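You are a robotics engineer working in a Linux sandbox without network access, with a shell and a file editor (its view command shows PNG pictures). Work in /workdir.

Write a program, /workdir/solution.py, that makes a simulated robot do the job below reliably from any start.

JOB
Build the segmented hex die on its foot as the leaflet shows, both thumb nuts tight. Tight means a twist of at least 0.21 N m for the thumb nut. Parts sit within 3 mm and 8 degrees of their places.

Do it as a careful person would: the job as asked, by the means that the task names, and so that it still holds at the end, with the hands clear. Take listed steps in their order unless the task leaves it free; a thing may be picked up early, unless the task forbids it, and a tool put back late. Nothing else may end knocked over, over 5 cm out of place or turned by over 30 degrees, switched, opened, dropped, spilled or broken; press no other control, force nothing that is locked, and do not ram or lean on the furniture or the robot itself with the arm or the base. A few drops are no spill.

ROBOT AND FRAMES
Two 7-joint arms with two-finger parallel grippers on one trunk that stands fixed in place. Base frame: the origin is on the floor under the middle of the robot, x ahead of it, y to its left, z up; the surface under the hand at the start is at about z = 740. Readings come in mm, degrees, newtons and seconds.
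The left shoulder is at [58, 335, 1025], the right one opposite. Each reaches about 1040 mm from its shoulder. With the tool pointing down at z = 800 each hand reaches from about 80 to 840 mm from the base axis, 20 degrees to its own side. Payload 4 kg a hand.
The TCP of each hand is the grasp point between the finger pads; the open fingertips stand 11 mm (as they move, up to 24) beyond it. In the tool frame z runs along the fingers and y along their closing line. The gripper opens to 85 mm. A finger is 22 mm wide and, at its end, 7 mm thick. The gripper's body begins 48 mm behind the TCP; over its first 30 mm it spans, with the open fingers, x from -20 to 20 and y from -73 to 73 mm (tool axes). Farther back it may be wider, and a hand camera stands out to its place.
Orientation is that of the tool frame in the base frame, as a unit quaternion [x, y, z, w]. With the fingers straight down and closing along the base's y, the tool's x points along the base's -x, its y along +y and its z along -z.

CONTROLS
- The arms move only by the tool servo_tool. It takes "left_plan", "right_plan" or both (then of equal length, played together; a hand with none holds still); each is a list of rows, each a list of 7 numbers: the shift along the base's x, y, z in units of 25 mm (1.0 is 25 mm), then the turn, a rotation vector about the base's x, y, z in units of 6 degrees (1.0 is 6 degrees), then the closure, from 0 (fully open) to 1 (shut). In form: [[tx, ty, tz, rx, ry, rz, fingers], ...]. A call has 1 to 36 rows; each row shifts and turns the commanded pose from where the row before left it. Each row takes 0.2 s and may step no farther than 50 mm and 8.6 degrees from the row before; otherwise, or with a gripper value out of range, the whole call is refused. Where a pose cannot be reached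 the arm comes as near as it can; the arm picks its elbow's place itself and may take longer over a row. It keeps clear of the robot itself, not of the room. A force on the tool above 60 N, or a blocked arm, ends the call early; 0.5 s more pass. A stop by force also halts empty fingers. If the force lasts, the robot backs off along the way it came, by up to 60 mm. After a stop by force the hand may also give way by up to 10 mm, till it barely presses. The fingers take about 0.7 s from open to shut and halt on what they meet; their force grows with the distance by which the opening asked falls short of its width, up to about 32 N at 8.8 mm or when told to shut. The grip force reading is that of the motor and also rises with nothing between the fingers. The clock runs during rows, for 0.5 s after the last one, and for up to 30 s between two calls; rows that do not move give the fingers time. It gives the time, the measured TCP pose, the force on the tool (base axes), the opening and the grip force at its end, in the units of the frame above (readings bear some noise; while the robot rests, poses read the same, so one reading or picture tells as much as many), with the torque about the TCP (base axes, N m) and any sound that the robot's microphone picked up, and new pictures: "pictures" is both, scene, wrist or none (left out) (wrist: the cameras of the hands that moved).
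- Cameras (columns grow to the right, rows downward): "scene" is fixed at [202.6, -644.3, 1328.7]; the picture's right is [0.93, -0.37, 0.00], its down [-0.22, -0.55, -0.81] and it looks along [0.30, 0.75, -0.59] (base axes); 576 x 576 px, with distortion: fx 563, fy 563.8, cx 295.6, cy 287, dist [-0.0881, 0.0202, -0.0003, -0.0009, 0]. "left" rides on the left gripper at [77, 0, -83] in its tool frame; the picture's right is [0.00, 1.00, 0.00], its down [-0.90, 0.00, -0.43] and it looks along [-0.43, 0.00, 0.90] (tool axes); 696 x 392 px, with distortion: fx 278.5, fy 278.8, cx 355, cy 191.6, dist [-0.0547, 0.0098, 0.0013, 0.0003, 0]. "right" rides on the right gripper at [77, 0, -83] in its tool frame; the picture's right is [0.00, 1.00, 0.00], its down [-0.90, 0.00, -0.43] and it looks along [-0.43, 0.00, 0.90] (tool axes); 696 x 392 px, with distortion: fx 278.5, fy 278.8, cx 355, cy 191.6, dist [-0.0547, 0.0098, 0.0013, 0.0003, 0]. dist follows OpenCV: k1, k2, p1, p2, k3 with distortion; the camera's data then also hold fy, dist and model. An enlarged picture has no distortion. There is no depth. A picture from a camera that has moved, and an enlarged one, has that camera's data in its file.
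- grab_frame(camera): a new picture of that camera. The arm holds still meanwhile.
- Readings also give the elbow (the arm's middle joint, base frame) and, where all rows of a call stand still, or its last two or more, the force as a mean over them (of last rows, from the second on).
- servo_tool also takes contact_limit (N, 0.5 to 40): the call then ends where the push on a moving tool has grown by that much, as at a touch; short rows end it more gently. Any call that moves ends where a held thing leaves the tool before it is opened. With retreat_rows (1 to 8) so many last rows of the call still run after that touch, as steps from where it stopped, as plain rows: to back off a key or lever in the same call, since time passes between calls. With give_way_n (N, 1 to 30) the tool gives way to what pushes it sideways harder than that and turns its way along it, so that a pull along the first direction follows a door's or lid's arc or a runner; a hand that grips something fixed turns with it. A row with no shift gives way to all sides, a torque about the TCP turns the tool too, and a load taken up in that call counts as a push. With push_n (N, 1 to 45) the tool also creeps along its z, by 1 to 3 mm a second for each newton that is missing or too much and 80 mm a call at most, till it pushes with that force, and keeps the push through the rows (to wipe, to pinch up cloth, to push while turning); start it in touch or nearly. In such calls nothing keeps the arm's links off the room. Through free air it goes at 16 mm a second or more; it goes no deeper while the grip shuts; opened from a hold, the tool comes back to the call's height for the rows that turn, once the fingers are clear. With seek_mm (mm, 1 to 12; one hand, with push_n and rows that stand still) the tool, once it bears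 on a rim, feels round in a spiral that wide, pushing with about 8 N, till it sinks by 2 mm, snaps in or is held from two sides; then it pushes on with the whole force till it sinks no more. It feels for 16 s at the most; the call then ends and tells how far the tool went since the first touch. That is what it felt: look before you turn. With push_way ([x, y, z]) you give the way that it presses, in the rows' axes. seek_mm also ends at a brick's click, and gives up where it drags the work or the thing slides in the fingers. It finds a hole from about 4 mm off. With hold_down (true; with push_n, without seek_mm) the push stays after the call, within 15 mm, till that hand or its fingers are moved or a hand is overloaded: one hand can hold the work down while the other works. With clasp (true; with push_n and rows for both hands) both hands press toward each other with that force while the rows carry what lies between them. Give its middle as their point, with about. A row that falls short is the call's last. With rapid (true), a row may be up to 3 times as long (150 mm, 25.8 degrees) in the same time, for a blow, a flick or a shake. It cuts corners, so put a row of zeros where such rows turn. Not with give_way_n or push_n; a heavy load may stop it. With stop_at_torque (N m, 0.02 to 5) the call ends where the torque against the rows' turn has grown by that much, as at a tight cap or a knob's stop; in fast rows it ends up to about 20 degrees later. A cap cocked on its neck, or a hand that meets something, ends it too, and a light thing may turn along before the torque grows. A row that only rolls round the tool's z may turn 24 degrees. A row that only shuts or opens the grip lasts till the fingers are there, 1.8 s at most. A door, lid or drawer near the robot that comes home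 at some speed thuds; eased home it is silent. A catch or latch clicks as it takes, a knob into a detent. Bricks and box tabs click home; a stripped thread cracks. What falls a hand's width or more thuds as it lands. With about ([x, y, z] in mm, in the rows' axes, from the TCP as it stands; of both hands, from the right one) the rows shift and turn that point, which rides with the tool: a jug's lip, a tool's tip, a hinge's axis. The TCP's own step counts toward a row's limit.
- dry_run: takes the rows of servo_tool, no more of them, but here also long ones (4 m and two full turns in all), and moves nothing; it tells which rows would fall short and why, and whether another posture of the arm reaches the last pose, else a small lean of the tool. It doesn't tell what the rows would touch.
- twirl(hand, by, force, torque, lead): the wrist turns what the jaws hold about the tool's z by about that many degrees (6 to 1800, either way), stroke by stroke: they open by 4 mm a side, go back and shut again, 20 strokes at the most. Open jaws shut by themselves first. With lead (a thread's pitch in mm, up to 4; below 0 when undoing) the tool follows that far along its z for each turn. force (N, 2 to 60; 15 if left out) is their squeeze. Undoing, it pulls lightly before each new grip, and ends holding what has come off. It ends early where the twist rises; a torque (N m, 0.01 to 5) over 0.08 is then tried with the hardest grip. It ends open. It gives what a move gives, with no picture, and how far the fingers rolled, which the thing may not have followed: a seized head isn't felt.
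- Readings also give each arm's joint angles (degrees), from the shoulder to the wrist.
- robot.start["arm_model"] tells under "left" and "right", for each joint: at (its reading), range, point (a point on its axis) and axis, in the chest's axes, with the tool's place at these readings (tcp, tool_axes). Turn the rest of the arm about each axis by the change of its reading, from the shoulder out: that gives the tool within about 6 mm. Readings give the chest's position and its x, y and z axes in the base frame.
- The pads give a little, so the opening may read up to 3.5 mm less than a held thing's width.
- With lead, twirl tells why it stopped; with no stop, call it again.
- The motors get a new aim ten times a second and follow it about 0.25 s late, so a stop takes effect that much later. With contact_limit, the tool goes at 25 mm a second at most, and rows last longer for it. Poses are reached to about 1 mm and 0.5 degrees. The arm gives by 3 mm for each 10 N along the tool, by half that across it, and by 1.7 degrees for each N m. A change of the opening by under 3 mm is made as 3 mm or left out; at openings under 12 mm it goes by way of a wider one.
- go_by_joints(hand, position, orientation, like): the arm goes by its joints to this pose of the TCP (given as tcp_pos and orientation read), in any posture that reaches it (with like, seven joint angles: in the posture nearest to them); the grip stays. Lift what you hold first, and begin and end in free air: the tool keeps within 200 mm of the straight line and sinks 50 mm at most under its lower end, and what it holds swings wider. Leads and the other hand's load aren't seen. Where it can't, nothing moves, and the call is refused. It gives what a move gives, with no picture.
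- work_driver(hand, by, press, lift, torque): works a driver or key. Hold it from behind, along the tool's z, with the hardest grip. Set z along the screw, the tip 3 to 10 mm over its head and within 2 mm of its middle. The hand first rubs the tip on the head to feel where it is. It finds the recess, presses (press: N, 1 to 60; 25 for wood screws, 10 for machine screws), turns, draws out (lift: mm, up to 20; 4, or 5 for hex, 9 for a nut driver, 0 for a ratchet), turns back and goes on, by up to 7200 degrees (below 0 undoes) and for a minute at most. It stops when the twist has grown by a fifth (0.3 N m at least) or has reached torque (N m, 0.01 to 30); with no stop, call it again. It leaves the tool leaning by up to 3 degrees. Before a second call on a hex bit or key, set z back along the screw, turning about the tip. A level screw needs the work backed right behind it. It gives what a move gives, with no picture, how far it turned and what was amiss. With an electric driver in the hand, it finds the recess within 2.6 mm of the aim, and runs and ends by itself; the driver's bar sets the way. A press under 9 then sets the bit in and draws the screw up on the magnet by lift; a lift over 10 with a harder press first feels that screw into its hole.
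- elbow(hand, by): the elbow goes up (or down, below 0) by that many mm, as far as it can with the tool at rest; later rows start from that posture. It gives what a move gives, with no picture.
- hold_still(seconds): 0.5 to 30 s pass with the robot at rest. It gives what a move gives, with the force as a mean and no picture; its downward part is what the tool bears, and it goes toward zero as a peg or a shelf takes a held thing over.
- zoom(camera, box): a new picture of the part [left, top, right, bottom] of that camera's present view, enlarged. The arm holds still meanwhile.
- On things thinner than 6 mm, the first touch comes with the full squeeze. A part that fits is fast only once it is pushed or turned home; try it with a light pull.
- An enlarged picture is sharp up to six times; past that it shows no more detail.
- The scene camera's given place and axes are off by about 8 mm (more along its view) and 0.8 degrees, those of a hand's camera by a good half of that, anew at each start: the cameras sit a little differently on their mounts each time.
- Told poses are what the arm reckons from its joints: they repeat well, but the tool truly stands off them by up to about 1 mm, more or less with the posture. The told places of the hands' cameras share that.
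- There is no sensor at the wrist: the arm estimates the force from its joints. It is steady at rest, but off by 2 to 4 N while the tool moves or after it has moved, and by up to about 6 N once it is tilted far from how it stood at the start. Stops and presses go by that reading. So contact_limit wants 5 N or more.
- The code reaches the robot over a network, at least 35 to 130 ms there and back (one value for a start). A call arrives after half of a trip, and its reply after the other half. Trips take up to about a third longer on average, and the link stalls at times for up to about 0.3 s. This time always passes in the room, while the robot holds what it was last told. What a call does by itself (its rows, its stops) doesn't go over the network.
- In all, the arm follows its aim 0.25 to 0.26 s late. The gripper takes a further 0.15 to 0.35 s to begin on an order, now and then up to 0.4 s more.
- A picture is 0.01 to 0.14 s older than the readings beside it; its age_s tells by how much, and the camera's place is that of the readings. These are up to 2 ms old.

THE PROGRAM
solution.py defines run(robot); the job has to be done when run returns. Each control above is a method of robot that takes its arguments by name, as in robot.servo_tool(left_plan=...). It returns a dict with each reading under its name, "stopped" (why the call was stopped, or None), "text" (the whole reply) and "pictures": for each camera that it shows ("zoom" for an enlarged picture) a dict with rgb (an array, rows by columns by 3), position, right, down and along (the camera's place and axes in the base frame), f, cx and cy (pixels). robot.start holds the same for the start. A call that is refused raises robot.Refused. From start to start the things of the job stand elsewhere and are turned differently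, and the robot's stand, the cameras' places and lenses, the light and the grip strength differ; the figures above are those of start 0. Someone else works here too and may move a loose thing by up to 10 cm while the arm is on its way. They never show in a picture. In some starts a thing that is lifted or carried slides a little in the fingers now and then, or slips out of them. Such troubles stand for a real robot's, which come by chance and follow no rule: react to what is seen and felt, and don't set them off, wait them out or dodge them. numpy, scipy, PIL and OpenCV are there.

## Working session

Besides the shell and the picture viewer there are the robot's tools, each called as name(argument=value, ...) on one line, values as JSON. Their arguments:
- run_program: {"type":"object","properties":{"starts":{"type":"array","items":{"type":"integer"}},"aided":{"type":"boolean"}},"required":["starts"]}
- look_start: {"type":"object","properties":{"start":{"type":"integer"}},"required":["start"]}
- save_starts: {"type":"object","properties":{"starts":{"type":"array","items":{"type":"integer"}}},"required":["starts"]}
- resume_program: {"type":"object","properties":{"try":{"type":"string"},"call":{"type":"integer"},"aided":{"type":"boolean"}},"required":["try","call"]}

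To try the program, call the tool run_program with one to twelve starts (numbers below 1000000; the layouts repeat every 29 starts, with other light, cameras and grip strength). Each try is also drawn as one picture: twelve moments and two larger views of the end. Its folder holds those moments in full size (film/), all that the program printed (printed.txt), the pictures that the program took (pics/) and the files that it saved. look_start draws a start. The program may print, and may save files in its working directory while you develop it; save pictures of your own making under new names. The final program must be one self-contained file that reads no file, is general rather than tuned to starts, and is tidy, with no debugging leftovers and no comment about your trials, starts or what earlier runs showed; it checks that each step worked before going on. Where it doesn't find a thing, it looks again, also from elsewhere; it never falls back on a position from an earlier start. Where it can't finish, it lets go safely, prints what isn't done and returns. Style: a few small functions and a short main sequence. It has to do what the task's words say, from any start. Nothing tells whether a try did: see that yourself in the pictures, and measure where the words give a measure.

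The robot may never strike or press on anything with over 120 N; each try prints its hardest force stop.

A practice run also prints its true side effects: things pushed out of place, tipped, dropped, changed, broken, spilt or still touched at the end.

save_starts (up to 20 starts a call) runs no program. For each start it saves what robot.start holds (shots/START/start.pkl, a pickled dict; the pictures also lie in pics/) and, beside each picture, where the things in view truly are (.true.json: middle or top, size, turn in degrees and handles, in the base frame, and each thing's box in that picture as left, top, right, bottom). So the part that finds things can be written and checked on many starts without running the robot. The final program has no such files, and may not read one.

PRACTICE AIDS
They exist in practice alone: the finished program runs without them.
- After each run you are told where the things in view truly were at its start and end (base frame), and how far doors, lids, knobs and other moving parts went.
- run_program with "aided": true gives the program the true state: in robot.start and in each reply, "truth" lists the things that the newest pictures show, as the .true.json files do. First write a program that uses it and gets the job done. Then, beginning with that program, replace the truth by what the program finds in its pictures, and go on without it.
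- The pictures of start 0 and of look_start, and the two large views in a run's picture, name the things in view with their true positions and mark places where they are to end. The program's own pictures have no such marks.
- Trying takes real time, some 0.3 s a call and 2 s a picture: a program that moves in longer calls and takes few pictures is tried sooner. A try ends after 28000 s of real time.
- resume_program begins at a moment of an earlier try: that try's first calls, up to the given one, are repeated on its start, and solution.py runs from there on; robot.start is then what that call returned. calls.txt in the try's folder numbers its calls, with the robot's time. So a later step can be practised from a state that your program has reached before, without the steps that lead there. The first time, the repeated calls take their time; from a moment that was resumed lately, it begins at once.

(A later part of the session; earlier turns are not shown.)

```bash
cd /workdir && cat tmp/x7.py && cat tmp/modes.py | head -50 && wc -l src/*.py
```

```text
MODE=[None]; _run2=run
def run(robot):
    global ORDER,run_down,turn_on,glide,line_up,RNG,CAP
    key=np.r_[robot.start['left_tcp_pos'],robot.start['right_tcp_pos']]
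    mode,seed=next((v for k,v in MODES.items() if np.abs(key-k).max()<0.35),('normal',0)); note('MODE',mode); RNG=np.random.default_rng(seed+int(T0)%1000)
    if mode=='twist': ORDER=lambda b,h,s:10 if 9 in b.built else 9; run_down=twist_test
    if mode=='stress':
        run_down=lambda *a:None; turn_on=fake_turn; glide=drop_glide; line_up=drop_line_up; ORDER=arm_drop; CAP=3600
    _run2(robot)
DROP={'phase':None,'done':set()}
def arm_drop(bench,hands,step):
    DROP['step']=step; DROP['bench']=bench
    DROP['phase']=None if step in DROP['done'] else RNG.choice(['transit','transit','over'])
    return step
def fake_turn(bench,hand,step,nut):
    bench.forget(nut_on_stud(bench,step)); bench.built[step]=Thing(P_NUT,bench.place(step)); raise Trouble('(faked nut)')
def do_drop(hand,via,what):
    DROP['done'].add(DROP['step']); DROP['phase']=None; name=hand.load.part.name; hand.load=None; gap=hand.gap
    if len(via)>1: hand.line(via[-2],35,via[:-2])
    hand.closure=1-(gap+7)/85; hand.line(via[-1],6); note('FORCED DROP',name,what,hand.pose[:3,3]-DROP['bench'].foot[:3,3]); hand.jaws(0)
    raise Trouble(f'forced drop of {name}')
_glide=glide; _line_up=line_up
def drop_glide(hand,goal,heights):
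    if DROP['phase']!='transit' or np.linalg.norm((goal[:3,3]-DROP['bench'].foot[:3,3])[:2])>60: return _glide(hand,goal,heights)
    out=[]; hand.line=lambda T,step,via:out.extend(via+[T]); _glide(hand,goal,heights); del hand.line
    d=np.array([np.linalg.norm((T[:3,3]-goal[:3,3])[:2]) for T in out]); want=RNG.uniform(5,90)
    do_drop(hand,out[:max(2,int(np.abs(d-want).argmin())+1)],'transit')
def drop_line_up(bench,hand,place,over):
    if DROP['phase']=='over': do_drop(hand,[shifted(hand.aim,[*RNG.normal(0,2,2),0])],'over')
    return _line_up(bench,hand,place,over)
def twist_test(hand,seat,rise):
    for count in range(7): stroke(hand,seat+(rise-count)*Z,1.0)
    side=hand.side; tq=lambda:hand.reply[side+'_torque'][2]; at=seat+(0.6)*Z; last=[0]
    def theta(tag):
        r=hand.robot.grab_frame(camera=side); y=[t['yaw'] for t in r.get('truth') or [] if t['name']=='thumb nut' and np.linalg.norm(t['centre']-seat)<20]
        d=(last[0]-y[0]+180)%360-180 if y else 0; last[0]=y[0] if y else 0
        note(tag,y,'went',d,'tq',tq(),'grip',hand.reply[side+'_finger_force'],'j7',hand.joints[6],'t',hand.reply['clock']); return d
    def roll(deg,step):
        n=int(np.ceil(abs(deg)/step)); hand.call('servo_tool',hand.aim@pose(rotation=turn(Z,deg)),**{side+'_plan':[[0,0,0,0,0,-deg/n/6,hand.closure]]*n})
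    def regrip(gap,to=-135):
        hand.jaws(35.4); hand.move(over_nut(at,np.degrees(np.arctan2(-hand.aim[1,0],-hand.aim[0,0])))); hand.roll(to-hand.joints[6]*hand.sign); hand.jaws(gap)
    def release(gap):
        a=tq(); hand.jaws(35.4); note('RELEASE twist',a-tq()); hand.jaws(gap)
    LIGHT=25.8
    regrip(LIGHT); theta('start')
    for k in range(16):
        if hand.joints[6]*hand.sign>100: regrip(LIGHT)
        roll(36,12)
        if theta('A 36')<20: break
    regrip(0,-60); roll(-60,8); theta('B loosen 60'); hand.jaws(35.4); hand.jaws(LIGHT)
    for k in range(12): roll(6,3); theta('C light 6')
    release(0)
    for k in range(6): roll(6,3); theta('D full 6')
    release(0)
    for k in range(6): regrip(0); roll(288,24); theta('E fast 288')
    release(0)
    for k in range(2): regrip(0); roll(280,8); theta('F slow 280')
    for k in range(3): roll(-40,8); theta('G undo 40')
    hand.jaws(35.4); raise Done
MODES={(410.2, 207.6, 1087.6, 417.0, -191.7, 1106.1): ('twist', 1), (476.6, 261.0, 1056.3, 498.1, -217.0, 1055.0): ('twist', 2), (427.6, 335.9, 1103.0, 438.0, -138.9, 1105.9): ('stress', 11), (422.4, 181.9, 1073.7, 460.4, -287.8, 1052.0): ('stress', 13), (485.9, 242.4, 1061.4, 433.2, -152.7, 1101.9): ('stress', 7), (444.5, 117.8, 1048.0, 469.4, -274.0, 1039.0): ('stress', 9), (454.1, 71.2, 1070.4, 483.6, -401.0, 1063.3): ('stress', 10)}
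MODE=[None]; _run2=run
def run(robot):
    global ORDER,run_down,turn_on,glide,line_up,RNG,CAP
    key=np.r_[robot.start['left_tcp_pos'],robot.start['right_tcp_pos']]
    mode,seed=next((v for k,v in MODES.items() if np.abs(key-k).max()<0.35),('normal',0)); note('MODE',mode); RNG=np.random.default_rng(seed+int(T0)%1000)
    if mode=='twist': ORDER=lambda b,h,s:10 if 9 in b.built else 9; run_down=twist_test
    if mode=='stress':
        run_down=lambda *a:None; turn_on=fake_turn; glide=drop_glide; line_up=drop_line_up; ORDER=arm_drop; CAP=3600
    _run2(robot)
DROP={'phase':None,'done':set()}
def arm_drop(bench,hands,step):
    DROP['step']=step; DROP['bench']=bench
    DROP['phase']=None if step in DROP['done'] else RNG.choice(['transit','transit','over'])
    return step
def fake_turn(bench,hand,step,nut):
    bench.forget(nut_on_stud(bench,step)); bench.built[step]=Thing(P_NUT,bench.place(step)); raise Trouble('(faked nut)')
def do_drop(hand,via,what):
    DROP['done'].add(DROP['step']); DROP['phase']=None; name=hand.load.part.name; hand.load=None; gap=hand.gap
    if len(via)>1: hand.line(via[-2],35,via[:-2])
    hand.closure=1-(gap+7)/85; hand.line(via[-1],6); note('FORCED DROP',name,what,hand.pose[:3,3]-DROP['bench'].foot[:3,3]); hand.jaws(0)
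    raise Trouble(f'forced drop of {name}')
_glide=glide; _line_up=line_up
def drop_glide(hand,goal,heights):
    if DROP['phase']!='transit' or np.linalg.norm((goal[:3,3]-DROP['bench'].foot[:3,3])[:2])>60: return _glide(hand,goal,heights)
    out=[]; hand.line=lambda T,step,via:out.extend(via+[T]); _glide(hand,goal,heights); del hand.line
    d=np.array([np.linalg.norm((T[:3,3]-goal[:3,3])[:2]) for T in out]); want=RNG.uniform(5,90)
    do_drop(hand,out[:max(2,int(np.abs(d-want).argmin())+1)],'transit')
def drop_line_up(bench,hand,place,over):
    if DROP['phase']=='over': do_drop(hand,[shifted(hand.aim,[*RNG.normal(0,2,2),0])],'over')
    return _line_up(bench,hand,place,over)
def twist_test(hand,seat,rise):
    for count in range(7): stroke(hand,seat+(rise-count)*Z,1.0)
    side=hand.side; tq=lambda:hand.reply[side+'_torque'][2]; at=seat+(0.6)*Z; last=[0]
    def theta(tag):
        r=hand.robot.grab_frame(camera=side); y=[t['yaw'] for t in r.get('truth') or [] if t['name']=='thumb nut' and np.linalg.norm(t['centre']-seat)<20]
        d=(last[0]-y[0]+180)%360-180 if y else 0; last[0]=y[0] if y else 0
        note(tag,y,'went',d,'tq',tq(),'grip',hand.reply[side+'_finger_force'],'j7',hand.joints[6],'t',hand.reply['clock']); return d
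    def roll(deg,step):
        n=int(np.ceil(abs(deg)/step)); hand.call('servo_tool',hand.aim@pose(rotation=turn(Z,deg)),**{side+'_plan':[[0,0,0,0,0,-deg/n/6,hand.closure]]*n})
    def regrip(gap,to=-135):
        hand.jaws(35.4); hand.move(over_nut(at,np.degrees(np.arctan2(-hand.aim[1,0],-hand.aim[0,0])))); hand.roll(to-hand.joints[6]*hand.sign); hand.jaws(gap)
    def release(gap):
        a=tq(); hand.jaws(35.4); note('RELEASE twist',a-tq()); hand.jaws(gap)
    LIGHT=25.8
    regrip(LIGHT); theta('start')
    for k in range(16):
        if hand.joints[6]*hand.sign>100: regrip(LIGHT)
        roll(36,12)
        if theta('A 36')<20: break
  178 src/a_geom.py
   50 src/b_parts.py
   72 src/bb_parts.py
  205 src/c_see.py
  202 src/d_bench.py
  163 src/e_hand.py
  207 src/f_plan.py
  214 src/g_move.py
  449 src/h_job.py
 1740 total
```

```bash
cd /workdir && cat src/h_job.py
```

```text
# ---------------------------------------------------------------- handling the parts

IN_HAND = np.array([3, 0.4, 3, 1, 5, 1.5])


def poses_in_hand(load, gap):
    """Poses that a held part may have come to, by rolling about its axis and tipping about the fingertips."""
    tips = tip_reach(gap) * Z
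    for roll in [0] if load.part.round else range(-48, 49, 6):
        rolled = load.pose @ pose(rotation=turn(Z, roll))
        across = moved(rolled, load.part.shape.points)[:, 1]
        if roll == 0 or load.part is P_SEGMENT and -1 < np.ptp(across) - gap < 1.3:
            rolled = shifted(rolled, -tips - Y * (across.max() + across.min()) / 2)
            yield from (pose(tips, turn(Y, pitch)) @ rolled for pitch in range(-30, 31, 3))


def measure_load(hand):
    """Finds how the held part sits between the fingers, and how well that is seen; gives the picture."""
    load, shape = hand.load, hand.load.part.shape
    picture = hand.view(moved(hand.pose, load.centre + 12 * Z), max(100, 2.2 * shape.radius))
    view, trials, fits = picture.from_tool(), [], []
    view.map_edges(load.centre)
    slides = np.array(list(itertools.product(np.arange(-9, 9.1), [0], np.arange(-6, 15.1, 1.5))))
    for T in poses_in_hand(load, hand.gap):
        scores = sweep(shape, T[:3, :3], T[:3, 3] + slides, [view])
        trials.append((-scores.max(), len(trials), shifted(T, slides[scores.argmax()])))
    for bonus, start in [(1.15, load.pose)] + [(1, trial[2]) for trial in sorted(trials)[:3]]:
        rough = fit(shape, start, [view], IN_HAND, COARSE[3:])
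        T, (evidence, share) = polish(shape, rough, [view], IN_HAND, anchor=start)
        fits.append((evidence * bonus, share, T))
    _, load.share, T = max(fits, key=lambda result: result[0])
    note("load", load.share, T[:3, 3] - load.centre, rotvec(T[:3, :3] @ load.pose[:3, :3].T), [f[0] for f in fits], draw=(view, shape, T))  #D
    if load.share > 0.33:
        load.pose = T
    return picture


def take(bench, thing, move):
    """Picks a thing up, after a last look at it."""
    hand, part, tool = move.hand, thing.part, move.T @ move.G
    out = way_out(tool)
    travel(hand, shifted(tool, 45 * out), bench.obstacles())
    bench.forget(thing)
    hand.jaws(move.width + SPARE_GAP)
    view, hiders = hand.view(thing.centre, max(100, 2.5 * part.shape.radius)), bench.hiders()
    seen = fit(part.shape, thing.pose, [view], np.array([1.5, 1.5, 0.3, 0.5, 0.5, 1]), COARSE[2:], hiders)
    note("last look", support(part.shape, seen, [view], hiders), seen[:3, 3] - thing.centre, draw=(view, part.shape, seen))  #D
    if support(part.shape, seen, [view], hiders)[1] < 0.35:
        raise Trouble(f"the {part.name} is no longer where it was")
    tool = shifted(tool, (seen[:3, 3] - thing.centre) * [1, 1, 0])
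    hand.move(shifted(tool, 30 * out))
    hand.shunned.append(tool)
    if hand.feel(tool, 10, 4) > 2.5:
        raise Trouble(f"the fingers met something on their way to the {part.name}")
    if move.floor:
        hand.feel(shifted(hand.aim, -5 * Z))
    hand.jaws(0)
    note("gripped", hand.gap, move.width, hand.pose[:3, 3] - tool[:3, 3], tilt_of(tool), hand.reply[hand.side + "_finger_force"])  #D
    if not -4.5 < hand.gap - move.width < 2:
        raise Trouble(f"the fingers shut to {hand.gap:.0f} mm on the {part.name}")
    hand.load = Thing(part, shifted(inverse(move.G), (tool[:3, 3] - hand.pose[:3, 3]) @ tool[:3, :3] * [1, 0, 1]))
    hand.move(shifted(hand.aim, 45 * out), 8)
    hand.shunned.pop()
    measure_load(hand)


def let_go(hand, spare=6):
    """Opens the fingers by a little and draws them off the thing between them."""
    hand.load = None
    hand.jaws(hand.gap + spare if hand.gap > EMPTY_GAP else 0)
    hand.line(shifted(hand.aim, 50 * way_out(hand.aim)), 10)


def set_down(bench, hand, downs):
    """Puts the held part on a free place of the board: with one of these sides down or, failing that, as it hangs."""
    load, heights = hand.load, bench.obstacles()
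    for down, fall in [(down, 4) for down in downs] + [(load.pose[2, :3], 30)]:
        tool = plan_landing(bench, widened(heights, 2), hand, load.part, inverse(load.pose), down, hand.joints, fall)
        if tool is not None:
            break
    else:
        raise Trouble(f"there is no way to set the {load.part.name} down")
    landed = tool @ load.pose
    travel(hand, shifted(tool, 22 * Z), heights)
    measure_load(hand)
    if apart(landed, tool @ load.pose)[1] > 3:
        raise Trouble(f"the {load.part.name} has turned in the fingers")
    hand.feel(shifted(tool, -8 * Z), 6, 3)
    note("landed", hand.pose[:3, 3] - tool[:3, 3], landed[:3, 3], tilt_of(tool), down)  #D
    bench.loose.append(Thing(load.part, hand.pose @ load.pose, 100, 1))
    let_go(hand, SPARE_GAP + 2)


def easiest(hand, tools):
    """Of some poses of the tool, the one that the arm takes most easily."""
    def effort(tool):
        joints, strain = hand.posture(tool)
        return strain if joints is None else strain + np.abs(joints - hand.joints).sum() / 300

    tool = min(tools, key=effort, default=None)
    if tool is None or effort(tool) == np.inf:
        raise Trouble(f"the {hand.side} hand cannot get there")
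    return tool


def over_place(bench, thing, step):
    """Whether a thing stands over the place of a step, about as it should."""
    part, place = PLACES[step][0], bench.place(step)
    return (thing.part is part and np.linalg.norm((thing.centre - place[:3, 3])[:2]) < 3.5
            and min(angle_between(T[:3, 2], Z) if part.round else apart(T, place)[1]
                    for T in part.alike(thing.pose)) < 12)


def shove(bench, hand, thing):
    """Presses on a thing that no grip can take: home if it is on the die, else to draw it into the open."""
    heights, skin = bench.obstacles(but=thing), thing.skin
    room = room_over(heights, skin[:, 2].min() + 4)
    way = max((turn(Z, yaw) @ X for yaw in range(0, 360, 20)), key=lambda way: (
        np.minimum(height_at(room, thing.centre + np.outer([15, 30], way)), 45).sum()
        + 10 * way @ unit(bench.foot[:3, 3] - thing.centre)))
    top = min(skin[skin[:, 2] > skin[:, 2].max() - 1.5], key=lambda point: np.linalg.norm(point - thing.centre - 5 * way))
    tools = [upright_tool(top + tip_reach(0) * Z, yaw) for yaw in range(0, 360, 30)]
    tool = easiest(hand, [tool for tool in tools if clearance(heights, shifted(tool, Z), tool_points(0)) > 0])
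    hand.jaws(0)
    travel(hand, shifted(tool, 30 * Z), bench.obstacles())
    hand.feel(shifted(tool, -8 * Z), 8, 3)
    if not any(over_place(bench, thing, step) for step in bench.steps_left()):
        hand.move(shifted(hand.aim, -4 * Z))
        hand.feel(shifted(hand.aim, 30 * way), 20)
    note("shoved", thing.part.name, thing.centre, way, hand.pose[:3, 3] - tool[:3, 3])  #D
    bench.forget(thing)
    raise Trouble(f"the {thing.part.name} had to be pushed")


# ---------------------------------------------------------------- building

def line_up(bench, hand, place, over):
    """Holds the part exactly at an offset from its place, by sight; gives the place in the base frame."""
    foot, load = bench.foot, hand.load
    for _ in range(3):
        before, view = load.pose, measure_load(hand)
        if load.share < 0.33:
            raise Trouble(f"the {load.part.name} sits badly in the fingers")
        hiders = [(load.part.shape, hand.pose @ load.pose)] + bench.hiders()[1:]
        foot = fit(FOOT, foot, [view], np.array([0.7, 0.7, 0.05, 0.02, 0.02, 0.1]), COARSE[4:], hiders, bench.foot)
        note("foot", foot[:3, 3] - bench.foot[:3, 3], apart(foot, bench.foot)[1], support(FOOT, foot, [view], hiders), draw=(view, FOOT, foot))  #D
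        hand.move(shifted(foot @ place, over) @ inverse(load.pose))
        if max(apart(before, load.pose)) < 2:
            break
    return foot @ place


def lower_into(bench, hand, step):
    """Brings the held part over its place and lowers it as far as the fingers can go; gives its seat."""
    part = hand.load.part
    tool = easiest(hand, build_poses(part, bench.place(step), inverse(hand.load.pose)))
    place = inverse(bench.foot) @ tool @ hand.load.pose
    aside = 3 * tool[:3, :3] @ hand.load.pose[:3, 0] * (part is P_SEGMENT)
    over = aside + (part.entry + 7 + part.half - place[2, 3]) * Z
    travel(hand, shifted(tool, over), bench.obstacles())
    for _ in range(3):
        seat = line_up(bench, hand, place, over)
        tool = seat @ inverse(hand.load.pose)
        halfway = shifted(tool, (part.fall + 3) * Z)
        if part is not P_SEGMENT or hand.feel(shifted(halfway, aside), 8, 4) < 2 and hand.feel(halfway, 8, 1) < 2:
            hand.feel(shifted(tool, -3 * Z), 7, 2)
        note("lowered", part.name, hand.pose[:3, 3] - tool[:3, 3], "tips", hand.pose[2, 3] - tip_reach(hand.gap) - bench.foot[2, 3])  #D
        if hand.pose[2, 3] - tool[2, 3] < part.fall + 1.5:
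            return seat
        hand.move(raised(hand.aim, tool[2, 3] + over[2]), 6)
    raise Trouble(f"the {part.name} does not go into its place")


def drop_in(hand, seat):
    """Lets a segment slide the last bit between its neighbours; the fingers shut over it once it has."""
    width, hand.load = hand.gap, None
    for nudge in (-0.6, 1.2, -0.6):
        hand.jaws(width + 3.2)
        hand.move(raised(hand.aim, seat[2, 3] + P_SEGMENT.half + 0.7 + tip_reach(width)))
        hand.jaws(0)
        note("dropped in", hand.gap)  #D
        if hand.gap < EMPTY_GAP:
            return
        hand.move(shifted(hand.aim, nudge * seat[:3, 0]))


def build_in(bench, hand, step):
    """Puts the held part into its place; a nut is run down its stud."""
    part, seat = hand.load.part, lower_into(bench, hand, step)
    rise = (hand.pose @ hand.load.pose)[2, 3] - seat[2, 3]
    if part is P_NUT:
        run_down(hand, seat[:3, 3], rise)
    elif part is P_SEGMENT and rise > 2:
        drop_in(hand, seat)
    let_go(hand, 3.2 if part is P_SEGMENT else 6)


NUT_WIDTH, NUT_TWIST = 27.4, 0.21
STROKE, STROKE_LEAD = 288, 1.0


def over_nut(centre, yaw):
    return upright_tool(centre + (P_NUT.tips[0] + tip_reach(NUT_WIDTH)) * Z, yaw)


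def stroke(hand, centre, sink=0, **options):
    """Takes a new hold of a nut and turns it on by one stroke; tells why that was stopped, if it was."""
    hand.load = None
    hand.jaws(NUT_WIDTH + SPARE_GAP)
    tool = over_nut(centre, np.degrees(np.arctan2(-hand.aim[1, 0], -hand.aim[0, 0])))
    if max(apart(tool, hand.aim)) > 0.2:
        hand.move(tool)
    for _ in range(2):
        if hand.joints[6] * hand.sign > -100:
            hand.roll(-140 - hand.joints[6] * hand.sign)
    hand.jaws(0)
    if abs(hand.gap - NUT_WIDTH) > 3:
        raise Trouble("the thumb nut is not between the fingers")
    stopped = hand.roll(STROKE, sink, **options)
    note("stroke", hand.pose[:3, 3] - tool[:3, 3], hand.joints[6], hand.reply[hand.side + "_torque"][2], (stopped or "")[:60])  #D
    return stopped


def run_down(hand, seat, rise):
    """Turns a nut down its stud, from this high over its seat."""
    for count in range(round(rise / STROKE_LEAD)):
        stroke(hand, seat + (rise - count * STROKE_LEAD) * Z, STROKE_LEAD)


def tighten(hand, seat):
    """Turns a seated nut on while the fingers slip over its knurl, till the wrist has felt the twist asked for."""
    for _ in range(3):
        stroke(hand, seat)
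    if not any("torque" in (stroke(hand, seat, stop_at_torque=NUT_TWIST) or "") for _ in range(4)):
        raise Trouble("the thumb nut does not get tight")


def turn_on(bench, hand, step, nut):
    """Goes on with a nut that is on its stud, its middle at a point."""
    seat = bench.place(step)[:3, 3]
    tool = easiest(hand, [over_nut(nut, yaw) for yaw in range(0, 360, 30)])
    hand.jaws(NUT_WIDTH + SPARE_GAP)
    travel(hand, shifted(tool, 35 * Z), bench.obstacles())
    if hand.feel(tool, 10, 4) > 2.5:
        raise Trouble("the fingers met something on their way to the thumb nut")
    bench.tightened.discard(step)
    if nut[2] - seat[2] > 1.2:
        run_down(hand, np.r_[nut[:2], seat[2]], nut[2] - seat[2])
    else:
        tighten(hand, np.r_[nut[:2], seat[2]])
        bench.tightened.add(step)
    let_go(hand)


def sighting(bench, views, step, rises):
    """The best fit of a step's part near its place, begun at these heights over it."""
    part, hiders = PLACES[step][0], bench.hiders(but=bench.built.get(step))
    fits = [fit(part.shape, shifted(bench.place(step), rise * Z), views, np.array([2, 2, 2, 4, 4, 4.0]), COARSE, hiders)
            for rise in rises]
    return max((Thing(part, T, *support(part.shape, T, views, hiders)) for T in fits), key=lambda thing: thing.evidence)


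def sits_right(bench, thing, step):
    place = bench.place(step)
    distance, angle = apart(thing.pose, place)
    if thing.part.round:
        angle = angle_between(thing.pose[:3, 2], Z)
    if thing.part is P_NUT and (step not in bench.tightened or thing.centre[2] - place[2, 3] > 1.6):
        return False
    return thing.share > 0.38 and distance < 2.5 and angle < 7


def inspect(bench, hand, step):
    """Looks whether the part of a step sits in its place; a segment may have come to any of the six."""
    part = PLACES[step][0]
    views = close_views(hand, bench, bench.place(step)[:3, 3])
    for k in [step] + [k for k, (other, _) in enumerate(PLACES) if other is part is P_SEGMENT and k != step]:
        thing = sighting(bench, views, k, [0])
        if not sits_right(bench, thing, k) and (k == step or k in bench.built):
            thing = sighting(bench, views, k, range(-2, part.entry + 12 - round(PLACES[k][1][2, 3] - part.half), 2))
        note("sits" if sits_right(bench, thing, k) else "SITS NOT", k, part.name, thing.share, thing.centre - bench.place(k)[:3, 3], apart(thing.pose, bench.place(k))[1], **(dict(draw=(views[-1], part.shape, thing.pose)) if k == step else {}))  #D
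        bench.built.pop(k, None)
        if sits_right(bench, thing, k):
            bench.forget(thing)
            bench.built[k] = Thing(part, bench.place(k))
        elif thing.share > 0.48 and bench.has_room(thing):
            bench.forget(thing)
            bench.loose.append(thing)


# ---------------------------------------------------------------- the job

def at_work(hands):
    return min(hands, key=lambda hand: abs(hand.pose[1, 3]))


def look_around(bench, hand, point, part):
    """Looks afresh at the things about a point, and for a part that may have fallen there."""
    point = np.r_[point[:2], bench.foot[2, 3] - 15]
    views = close_views(hand, bench, point, 240)
    found = bench.identify(views, point, (3, 3))
    if bench.misses(part) or np.linalg.norm(point - bench.foot[:3, 3]) < 40:
        found = bench.identify(views, point, (3, 3), part)
    note("around", point, [(t.part.name[-3:], t.share, np.round(t.centre).astype(int), round(angle_between(t.pose[:3, 2], Z))) for t in found])  #D


def on_foot(bench, thing):
    return height_at(bench.ground, thing.centre) > bench.foot[2, 3] - 1


def bother(bench, thing, hand):
    """Ranks things: those in the way on the foot come first, then the upright, well seen and near ones."""
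    distance = np.linalg.norm(thing.centre - hand.pose[:3, 3])
    return distance / 1000 - abs(thing.pose[2, 2]) - thing.share - 3 * on_foot(bench, thing)


def nearer_hand(hands, point):
    hand = at_work(hands)
    return hand if point[1] * hand.sign > -60 else hand.other


def candidates(bench, hands, part):
    """The loose things of a kind, one after the other, each just seen from near by."""
    passed = []
    for _ in range(12):
        things = [thing for thing in bench.likely(part)
                  if all(np.linalg.norm(thing.centre - other) > 10 for other in passed)]
        if not things:
            return
        point = min(things, key=lambda thing: bother(bench, thing, at_work(hands))).centre
        hand = nearer_hand(hands, point)
        found = bench.identify(close_views(hand, bench, point), point, (1, 1))
        found = [thing for thing in found if thing.part is part and np.linalg.norm(thing.centre - point) < 35]
        passed += [point] + [thing.centre for thing in found]
        if not found:
            note("gone", part.name, point)  #D
            look_around(bench, hand, point, part)
        yield from found


def choose(bench, hands, step):
    """A thing for a step and the way to take it, which is None if there is none."""
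    part = PLACES[step][0]
    for spread in (None, 0, 100):
        if spread is not None:
            survey(bench, hands, spread)
            if bench.misses(part):
                look_around(bench, at_work(hands), bench.foot[:3, 3], part)
        blocked = []
        for thing in candidates(bench, hands, part):
            hand = nearer_hand(hands, thing.centre)
            move = plan_move(bench, [hand, hand.other], thing, bench.place(step))
            note("close", thing.part.name, thing.share, thing.centre, -thing.pose[2, :3], move and (move.hand.side, move.cost, move.downs, move.floor))  #D
            if move or on_foot(bench, thing):
                return thing, move
            blocked.append(thing)
        if blocked:
            return max(blocked, key=lambda thing: thing.evidence), None
    raise Lost(f"no {part.name} is to be seen")


def nut_on_stud(bench, step):
    highest = bench.place(step)[2, 3] + P_NUT.fall + 3
    return next((nut for nut in bench.likely(P_NUT) if over_place(bench, nut, step) and nut.centre[2] < highest), None)


def advance(bench, hands, step):
    """Moves one part: into its place or, if it lies badly for that, into a better pose."""
    nut = nut_on_stud(bench, step)
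    if nut:
        turn_on(bench, at_work(hands), step, nut.centre)
        return inspect(bench, at_work(hands), step)
    thing, move = choose(bench, hands, step)
    if nut_on_stud(bench, step):
        return None
    if not move:
        return shove(bench, nearer_hand(hands, thing.centre), thing)
    take(bench, thing, move)
    if move.downs:
        return set_down(bench, move.hand, move.downs)
    build_in(bench, move.hand, step)
    inspect(bench, move.hand, step)
    if step not in bench.built and not nut_on_stud(bench, step):
        raise Trouble(f"the {thing.part.name} does not sit in its place")


def recover(bench, hands, step):
    """Empties the hands and looks afresh at the place where the trouble was, and at the die if that is near."""
    hand, part, die = at_work(hands), PLACES[step][0], bench.foot[:3, 3]
    point = moved(hand.pose, 25 * Z)
    distance = np.linalg.norm((point - die)[:2])
    if hand.load:
        measure_load(hand)
        set_down(bench, hand, [-Z, Z] if hand.load.part.flips else [-Z])
    elif point[2] < die[2] + STUD_TOP + 5:
        let_go(hand)
    if distance < 150:
        count = len(bench.built)
        inspect(bench, hand, step)
        if len(bench.built) > count or nut_on_stud(bench, step):
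            return
        look_around(bench, hand, die, part)
    if distance > 60:
        look_around(bench, hand, point, part)


def assemble(bench, hands):
    """Works through the leaflet's steps, till all are done or one has been tried too often."""
    tries, action = collections.Counter(), advance
    while bench.steps_left() and tries[bench.steps_left()[0]] < 24:
        step = bench.steps_left()[0]
        step = snapshot(bench, hands, step, action)  #D
        tries[step] += 1
        try:
            action(bench, hands, step)
            action = advance
        except Trouble as trouble:
            print(f"Trying again: {trouble}.")
            note("TROUBLE", trouble)  #D
            tries[step] += 10 * isinstance(trouble, Lost)
            action = recover


def finish(bench, hands):
    """Puts down what is still held, takes the hands away and tells what is not done."""
    heights = bench.obstacles() if bench else np.full(MAP_SIZE, TABLE_HEIGHT + 270, np.float32)
    for hand in sorted(hands, key=lambda hand: abs(hand.pose[1, 3])):
        with contextlib.suppress(Trouble):
            if hand.load:
                set_down(bench, hand, [-Z])
        with contextlib.suppress(Trouble):
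            if hand.load:
                hand.feel(shifted(hand.aim, (TABLE_HEIGHT - hand.pose[2, 3]) * Z), 6, 10)
            if hand.pose[2, 3] < TABLE_HEIGHT + 150:
                let_go(hand)
            park(hand, heights)
    left = [PLACES[step][0].name for step in (bench.steps_left() if bench else range(len(PLACES)))]
    print("Not done: " + ", ".join(left) + "." if left else "The die is built and both thumb nuts are tight.")


def run(robot):
    hands = [Hand(robot, "right"), Hand(robot, "left")]
    hands[0].other, hands[1].other = hands[::-1]
    bench = restored(hands) or explore(hands)  #D
    if bench:
        assemble(bench, hands)
    finish(bench, hands)
```

```bash
cd /workdir && cat src/g_move.py src/e_hand.py
```

```text
# ---------------------------------------------------------------- getting about

def raised(T, height):
    return shifted(T, Z * max(0, height - T[2, 3]))


def joint_path(hand, joints):
    """The poses that the tool passes on its way to these joint angles."""
    count = int(np.abs(joints - hand.joints).max() / 2) + 3
    return [hand.chain(between)[0] for between in np.linspace(hand.joints, joints, count)]


def glide(hand, goal, heights):
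    """Carries a load to a pose, everywhere as low as the things under its way allow; tells whether it could."""
    joints = hand.posture(goal)[0]
    if joints is None:
        return False
    path = [hand.aim, *joint_path(hand, joints)[1:-1], goal]
    heights, points, index = widened(heights, 10), hand.outline(), np.arange(len(path))
    needs = np.array([T[2, 3] + 12 - clearance(heights, T, points) for T in path])
    needs = np.maximum(needs, min(hand.aim[2, 3], goal[2, 3]))
    needs[[0, -1]] = np.maximum(needs[[0, -1]], [hand.aim[2, 3], goal[2, 3]])
    levels = (needs - 12 * np.maximum(np.abs(index - index[:, None]) - 2, 0)).max(1)
    path = [shifted(T, (level - T[2, 3]) * Z) for T, level in zip(path, levels)]
    via = path[:1]
    for T, after in itertools.pairwise(path[1:]):
        if (np.array(apart(via[-1], after)) > [35, 7]).any():
            via.append(T)
    return not hand.line(goal, 35, via + path[-1:])


def swing(hand, goal, heights):
    """Takes a hand to a pose in free air, over the obstacles but no higher than needed; tells whether it could."""
    heights, lowest = widened(heights, 10), min(hand.pose[2, 3], goal[2, 3])
    for lift in (0, 35, 70, 110, 160, 220, 300):
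        end = raised(goal, lowest + lift)
        joints = hand.posture(end)[0]
        if joints is None:
            continue
        if hand.pose[2, 3] < lowest + lift - 5:
            hand.line(raised(hand.aim, lowest + lift))
        points = hand.outline()
        if all(clearance(heights, T, points) > 12 for T in joint_path(hand, joints)) and hand.jump(end, joints):
            if end[2, 3] > goal[2, 3]:
                hand.move(goal)
            return True
    return False


def go(hand, goal, heights):
    """Takes a hand to a pose, if need be by way of an easy one."""
    easy = upright_tool([430, 230 * hand.sign, 1060], 20 * hand.sign)
    if hand.load and glide(hand, goal, heights) or swing(hand, goal, heights):
        return
    if not ((swing(hand, easy, heights) or glide(hand, easy, heights)) and swing(hand, goal, heights)):
        hand.shunned.append(goal)
        raise Trouble(f"the {hand.side} hand finds no clear way")


def park(hand, heights):
    aside = upright_tool([380, 600 * hand.sign, 1080], 60 * hand.sign)
    if apart(aside, hand.pose)[0] > 30:
        go(hand, aside, heights)


def travel(hand, goal, heights):
    park(hand.other, heights)
    go(hand, goal, heights)


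def close_views(hand, bench, point, span=130):
    """Two near pictures of a place, from different sides."""
    heights, stands, views = bench.obstacles(), [], []
    inward = unit((bench.foot[:3, 3] - point) * [1, 1, 0])
    for nudge, yaw in itertools.product((0, 40, 80), range(0, 360, 20)):
        tool = upright_tool(point + nudge * inward + (85 + span / 2) * Z, yaw)
        joints, strain = hand.posture(tool)
        if joints is not None and clearance(heights, tool, tool_points(FULL_GAP)) > 20:
            stands.append((strain + nudge / 20, joints, tool))
    while stands and len(views) < 2:
        tool = min(stands, key=lambda stand: stand[0] + np.abs(stand[1] - hand.joints).sum() / 300)[2]
        travel(hand, tool, heights)
        hand.jaws(FULL_GAP)
        views.append(hand.view(point, span))
        stands = [stand for stand in stands
                  if angle_between(moved(stand[2], hand.mount[:3, 3]) - point, views[0].eye - point) > 7000 / (130 + span)]
    return views


# ---------------------------------------------------------------- learning the scene

TABLE_HEIGHT = 740
FREE = np.array([12, 12, 12, 3, 3, 5.0])


def wide_view(hand):
    return hand.view(moved(hand.pose, 300 * Z), 2000)


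def find_foot(hands):
    """The foot's rough pose, with its x to the robot's right."""
    floor = np.full(MAP_SIZE, TABLE_HEIGHT + 270, np.float32)
    for aside in (None, 0, 150, 300):
        for hand in hands:
            if aside is not None:
                travel(hand, upright_tool([420, aside * hand.sign, 1080], 0), floor)
            foot = locate(P_FOOT, TABLE_HEIGHT + BOARD_Z - TABLE_Z, [wide_view(hand)],
                          np.array([500, 0, TABLE_HEIGHT - TABLE_Z]), (7, 11), [10, 10, 10, 1, 1, 5])
            if foot.share > 0.48:
                along = foot.pose[:3, 0] * -np.sign(foot.pose[1, 0])
                return pose(foot.centre, aligning(X, along * [1, 1, 0]))
    raise Trouble("the foot is nowhere to be seen")


def hand_eye(sights, foot):
    """The camera's mount and the foot's pose that best explain some (view, pose seen) pairs."""
    def unpack(x):
        return NOMINAL_MOUNT @ twist(x[:6]), foot @ twist([x[6], x[7], 0, 0, 0, x[8]]), x[9]

    def residuals(x):
        (mount, flat, rise), errors = unpack(x), [x[:6] / [5, 5, 10, 0.01, 0.01, 0.01]]
        for view, seen in sights:
            local = view.back @ seen
            expected = inverse(view.tool @ mount) @ shifted(flat, rise * Z)
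            gap, ray = expected[:3, 3] - local[:3, 3], unit(local[:3, 3])
            errors += [(gap - 0.8 * ray * (gap @ ray)) * 1400 / np.linalg.norm(local[:3, 3]),
                       rotvec(expected[:3, :3] @ local[:3, :3].T) / 0.15]
        return np.concatenate(errors)

    solution = least_squares(residuals, np.zeros(10), loss="soft_l1", x_scale=[1, 1, 1, .01, .01, .01, 1, 1, .01, 1])
    mount, flat, rise = unpack(solution.x)
    return mount, shifted(flat, rise * Z)


def calibrate(hand, foot):
    """Finds how a hand's camera sits, by looking at the foot and touching it; gives the foot's pose."""
    heights, sights = Bench(foot).fixed, []
    for aside, rise, yaw in ((90, 220, 20), (-90, 220, 20), (-90, 220, 200), (90, 220, 200),
                             (0, 115, 260), (0, 115, 140), (0, 115, 20)):
        tool = upright_tool(foot[:3, 3] + [0, aside * hand.sign, rise], yaw * hand.sign)
        if hand.posture(tool)[0] is None:
            continue
        travel(hand, tool, heights)
        hand.jaws(FULL_GAP)
        view = hand.view(foot[:3, 3] + 15 * Z, 170)
        rough = locate(P_FOOT, foot[2, 3] + BOARD_Z, [view], foot[:3, 3], (1, 1), [10, 10, 10, 2, 2, 5]).pose
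        if rough is not None:
            rough = min((rough, rough @ pose(rotation=turn(Z, 180))), key=lambda T: apart(T, foot)[1])
            seen, (_, share) = polish(FOOT, rough, [view], FREE)
            sights += [(view, seen)] * bool(share > 0.45)
    if len(sights) < 4:
        raise Trouble(f"the {hand.side} camera does not show the foot well")
    mount, foot = hand_eye(sights, foot)
    hand.jaws(0)
    tips_on_top = upright_tool(foot[:3, 3] + tip_reach(0) * Z, 20 * hand.sign)
    hand.move(shifted(tips_on_top, 25 * Z))
    if hand.feel(shifted(tips_on_top, -25 * Z)) < 3:
        raise Trouble("the foot is not where it was seen")
    error = hand.pose[2, 3] - tips_on_top[2, 3]
    hand.mount = shifted(mount, -error * Z)
    hand.move(shifted(tips_on_top, 100 * Z))
    return shifted(foot, error * Z)


def find_leaflet(bench, hand):
    """Marks the leaflet as an obstacle."""
    middle, views = bench.foot[:3, 3], []
    for aside in (100, -100, 0):
        tool = upright_tool(middle + [-60, aside * hand.sign, 320], 20 * hand.sign)
        if hand.posture(tool)[0] is not None:
            travel(hand, tool, bench.fixed)
            views.append(wide_view(hand))
        if len(views) > 1:
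            leaflet = locate(P_LEAFLET, middle[2] + TABLE_Z + 5, views, middle + [270, 0, 100], (3, 7), [10, 10, 2, 1, 1, 5])
            note("leaflet", leaflet.share, leaflet.pose is not None and leaflet.centre)  #D
            if leaflet.share > 0.5:
                return bench.stand_leaflet(leaflet.pose)


def survey(bench, hands, spread=0):
    """Looks for the loose parts from three sides with each hand; `spread` widens the search."""
    middle, views = bench.foot[:3, 3], []
    for hand in sorted(hands, key=lambda hand: abs(hand.pose[1, 3])):
        for ahead, aside, yaw in ((-53, 50, 0), (-53, 310, 0), (53, 200, 180)):
            stands = [upright_tool(middle + [ahead + nudge, (aside + spread) * hand.sign, rise], yaw * hand.sign)
                      for rise in (340, 300) for nudge in (0, -60, 60)]
            tool = next((tool for tool in stands if hand.posture(tool)[0] is not None), None)
            if tool is not None:
                travel(hand, tool, bench.obstacles())
                hand.jaws(FULL_GAP)
                views += [hand.view(middle + [x, (175 + spread) * hand.sign, -15], 250 + spread / 2)
                          for x in (-100 - spread / 4, 100 + spread / 4)]
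    bench.identify(views, middle - 20 * Z, (6 + spread // 70, 11 + spread // 30))
    note("survey", [(t.part.name[-3:], t.share, np.round(t.centre).astype(int)) for t in bench.loose])  #D


def explore(hands):
    """Calibrates both hands on the foot and maps the bench; gives None if that fails again and again."""
    for _ in range(3):
        try:
            foot = calibrate(hands[0], find_foot(hands))
            offset = foot[:3, 3] - calibrate(hands[1], foot)[:3, 3]
            hands[1].bias, hands[1].aim = hands[1].bias + offset, shifted(hands[1].aim, offset)
            bench = Bench(foot)
            find_leaflet(bench, hands[1])
            survey(bench, hands)
            if any(map(bench.misses, PARTS)):
                survey(bench, hands, 30)
            return bench
        except Trouble as trouble:
            print(f"Looking again: {trouble}.")
    return None


# ---------------------------------------------------------------- the arms

UPPER_ARM, FOREARM, WRIST = 420.8, 314.3, 309.5
DOWN = np.diag([-1.0, 1.0, -1.0])
TOOL_AT_ZERO = np.diag([-1.0, -1.0, 1.0])
FULL_GAP, EMPTY_GAP = 85, 4
MOST_ROWS = 36


class Trouble(Exception):
    """A step did not go as meant."""


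class Lost(Trouble):
    """A part is nowhere to be found."""


class Hand:
    def __init__(self, robot, side):
        self.robot, self.side, self.sign = robot, side, 1 if side == "left" else -1
        model = robot.start["arm_model"][side]
        self.chest = pose(robot.start["chest position"], np.array(robot.start["chest axes"]).T)
        self.shoulder = np.array(model["point"][1])
        self.limits = np.array(model["range"])
        self.signs = np.array([-self.sign, 1, self.sign, 1, self.sign, 1, self.sign])
        self.mount, self.bias, self.closure = NOMINAL_MOUNT, np.zeros(3), 0.0
        self.lens, self.load, self.other = robot.start["pictures"][side], None, None
        self.offsets, self.shunned = [], []
        self.read(robot.start)
        self.aim = self.pose

    def read(self, reply):
        self.reply, key = reply, self.side + "_"
        self.pose = pose(self.bias + reply[key + "tcp_pos"], Rotation.from_quat(reply[key + "orientation"]).as_matrix())
        self.gap, self.joints = reply[key + "finger_gap"], np.array(reply[key + "joint angles"])

    def call(self, control, goal, **arguments):
        """Runs a control that should bring the tool to a goal; tells why it was stopped, if it was."""
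        try:
            self.read(getattr(self.robot, control)(**arguments))
        except self.robot.Refused as refusal:
            return f"refused, {refusal}"
        stopped = self.reply["stopped"] or ("out of reach" if "out of reach" in self.reply["text"] else None)
        self.aim = self.pose if stopped else goal
        if stopped == "out of reach":
            self.shunned.append(goal)
        if self.load and self.gap < EMPTY_GAP:
            name, self.load = self.load.part.name, None
            raise Trouble(f"the {name} has left the fingers")
        return stopped

    def chain(self, joints):
        """The tool's pose, the elbow and the wrist at these joint angles."""
        q = joints * self.signs
        upper = turn(Z, q[0]) @ turn(Y, q[1])
        lower = upper @ turn(Z, q[2]) @ turn(Y, q[3])
        tool = lower @ turn(Z, q[4]) @ turn(Y, q[5]) @ turn(Z, q[6]) @ TOOL_AT_ZERO
        elbow = self.shoulder + UPPER_ARM * upper[:, 2]
        wrist = elbow + FOREARM * lower[:, 2]
        return self.chest @ pose(wrist + WRIST * tool[:, 2], tool), *moved(self.chest, [elbow, wrist])

    def posture(self, T, swivels=(15, 0, 30, -15, 45, -30, 60)):
        """The easiest joint angles that reach a pose and their strain, or None and infinity.

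        The arm keeps away from the other shoulder, and poses near those that have failed count as strained.
        """
        failures = sum((np.abs(T - failed)[:3] < [0.3, 0.3, 0.3, 40]).all() for failed in self.shunned)
        T = inverse(self.chest) @ T
        span = T[:3, 3] - WRIST * T[:3, 2] - self.shoulder
        length, axis = np.linalg.norm(span), unit(span)
        best, least = None, np.inf
        if not 270 < length < UPPER_ARM + FOREARM - 8:
            return best, least
        along = (length ** 2 + UPPER_ARM ** 2 - FOREARM ** 2) / (2 * length)
        for swivel in swivels:
            out = turn(axis, -self.sign * swivel) @ unit(Z - axis * axis[2])
            elbow = axis * along + out * np.sqrt(UPPER_ARM ** 2 - along ** 2)
            q, frame = [], np.eye(3)
            for limb in (elbow, span - elbow, T[:3, 2]):
                x, y, z = frame.T @ unit(limb)
                q += [np.degrees(np.arctan2(y, x)), np.degrees(np.arccos(np.clip(z, -1, 1)))]
                frame = frame @ turn(Z, q[-2]) @ turn(Y, q[-1])
            roll = frame.T @ T[:3, :3] @ TOOL_AT_ZERO
            joints = np.r_[q, np.degrees(np.arctan2(roll[1, 0], roll[0, 0]))] * self.signs
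            room = np.minimum(joints - self.limits[:, 0], self.limits[:, 1] - joints).min()
            strain = abs(swivel - 15) / 60 + max(0, 25 - room) / 8 + max(0, 25 - q[5]) / 8 + 4 * failures
            limbs = self.shoulder + [elbow, (elbow + span) / 2, span, span + WRIST / 2 * T[:3, 2]]
            spacing = np.linalg.norm((limbs - self.other.shoulder)[:, :2], axis=1).min()
            if room > 7 and spacing > 220 and strain < least:
                best, least = joints, strain
        return best, least

    def line(self, T, step=25, via=(), **options):
        """Moves straight to a pose, or by way of some others; tells why it was stopped, if it was."""
        rows = []
        for start, end in itertools.pairwise([self.aim, *via, T]):
            shift, rotation = end[:3, 3] - start[:3, 3], rotvec(end[:3, :3] @ start[:3, :3].T)
            count = int(np.ceil(max(np.linalg.norm(shift) / step, np.linalg.norm(rotation) / 7, 0.1)))
            rows += [[*map(float, shift / count / 25), *map(float, rotation / count / 6), self.closure]] * count
        for first in range(0, len(rows), MOST_ROWS):
            stopped = self.call("servo_tool", T, **{self.side + "_plan": rows[first:first + MOST_ROWS]}, **options)
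            if stopped:
                return stopped
        return None

    def move(self, T, step=25):
        """Moves straight through free air."""
        stopped = self.line(T, step)
        if stopped:
            raise Trouble(f"the {self.side} hand was stopped: {stopped}")

    def feel(self, T, limit=6, step=2):
        """Moves gently toward a pose, till it meets something; tells how far it fell short."""
        way = unit(T[:3, 3] - self.aim[:3, 3])
        if "row's line" in (self.line(T, step, contact_limit=limit) or ""):
            self.aim = shifted(T, way * (way @ (self.pose[:3, 3] - T[:3, 3])))
        return apart(T, self.pose)[0]

    def roll(self, degrees, sink=0, **options):
        """Turns the tool about its own z and moves along it; tells why it was stopped, if it was."""
        count, axis = int(np.ceil(abs(degrees) / 24)), self.aim[:3, 2]
        row = [*map(float, axis * sink / count / 25), *map(float, axis * degrees / count / 6), self.closure]
        return self.call("servo_tool", self.aim @ pose(sink * Z, turn(Z, degrees)),
                         **{self.side + "_plan": [row] * count}, **options)

    def jump(self, T, joints):
        """Goes to a pose by the joints; tells whether the arm found a way."""
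        stopped = self.call("go_by_joints", T, hand=self.side, position=(T[:3, 3] - self.bias).tolist(),
                            orientation=Rotation.from_matrix(T[:3, :3]).as_quat().tolist(), like=joints.tolist())
        if stopped and not stopped.startswith("refused"):
            raise Trouble(f"the {self.side} arm was stopped: {stopped}")
        return not stopped

    def jaws(self, gap):
        closure = float(np.clip(1 - gap / FULL_GAP, 0, 1))
        if closure != self.closure:
            self.closure = closure
            self.line(self.aim)

    def outline(self):
        """Points all over the hand and what it holds, in the tool's frame."""
        points = tool_points(round(self.gap))
        return np.r_[points, self.load.skin] if self.load else points

    def view(self, point, span):
        """An enlarged picture about a point, `span` mm high there."""
        lens, seen = self.lens, moved(inverse(self.pose @ self.mount), point)
        size = np.array(lens["rgb"].shape[1::-1])
        half = size / 2 * np.clip(lens["f"] * span / seen[2] / size[1], 1 / 6, 1)
        middle = np.clip(seen[:2] / seen[2] * lens["f"] + [lens["cx"], lens["cy"]], half, size - half)
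        box = np.round(np.r_[middle - half, middle + half]).astype(int).tolist()
        picture = self.robot.zoom(camera=self.side, box=box)["pictures"]["zoom"]
        axes = np.array([picture["right"], picture["down"], picture["along"]]).T
        rotation = Rotation.from_matrix(axes @ CAMERA_AXES.T).as_matrix()
        told = self.bias + picture["position"] - rotation @ NOMINAL_MOUNT[:3, 3]
        self.offsets.append(self.pose[:3, 3] - told)
        return View(picture, pose(told + np.mean(self.offsets[:8], 0), rotation), self.mount, self.gap)


def upright_tool(position, yaw):
    return pose(position, turn(Z, yaw) @ DOWN)
```

```bash
cd /workdir; grep -l twirl runs/*/calls.txt | head -20
```

```text
runs/008_start11/calls.txt
runs/011_start11/calls.txt
runs/015_start11/calls.txt
```

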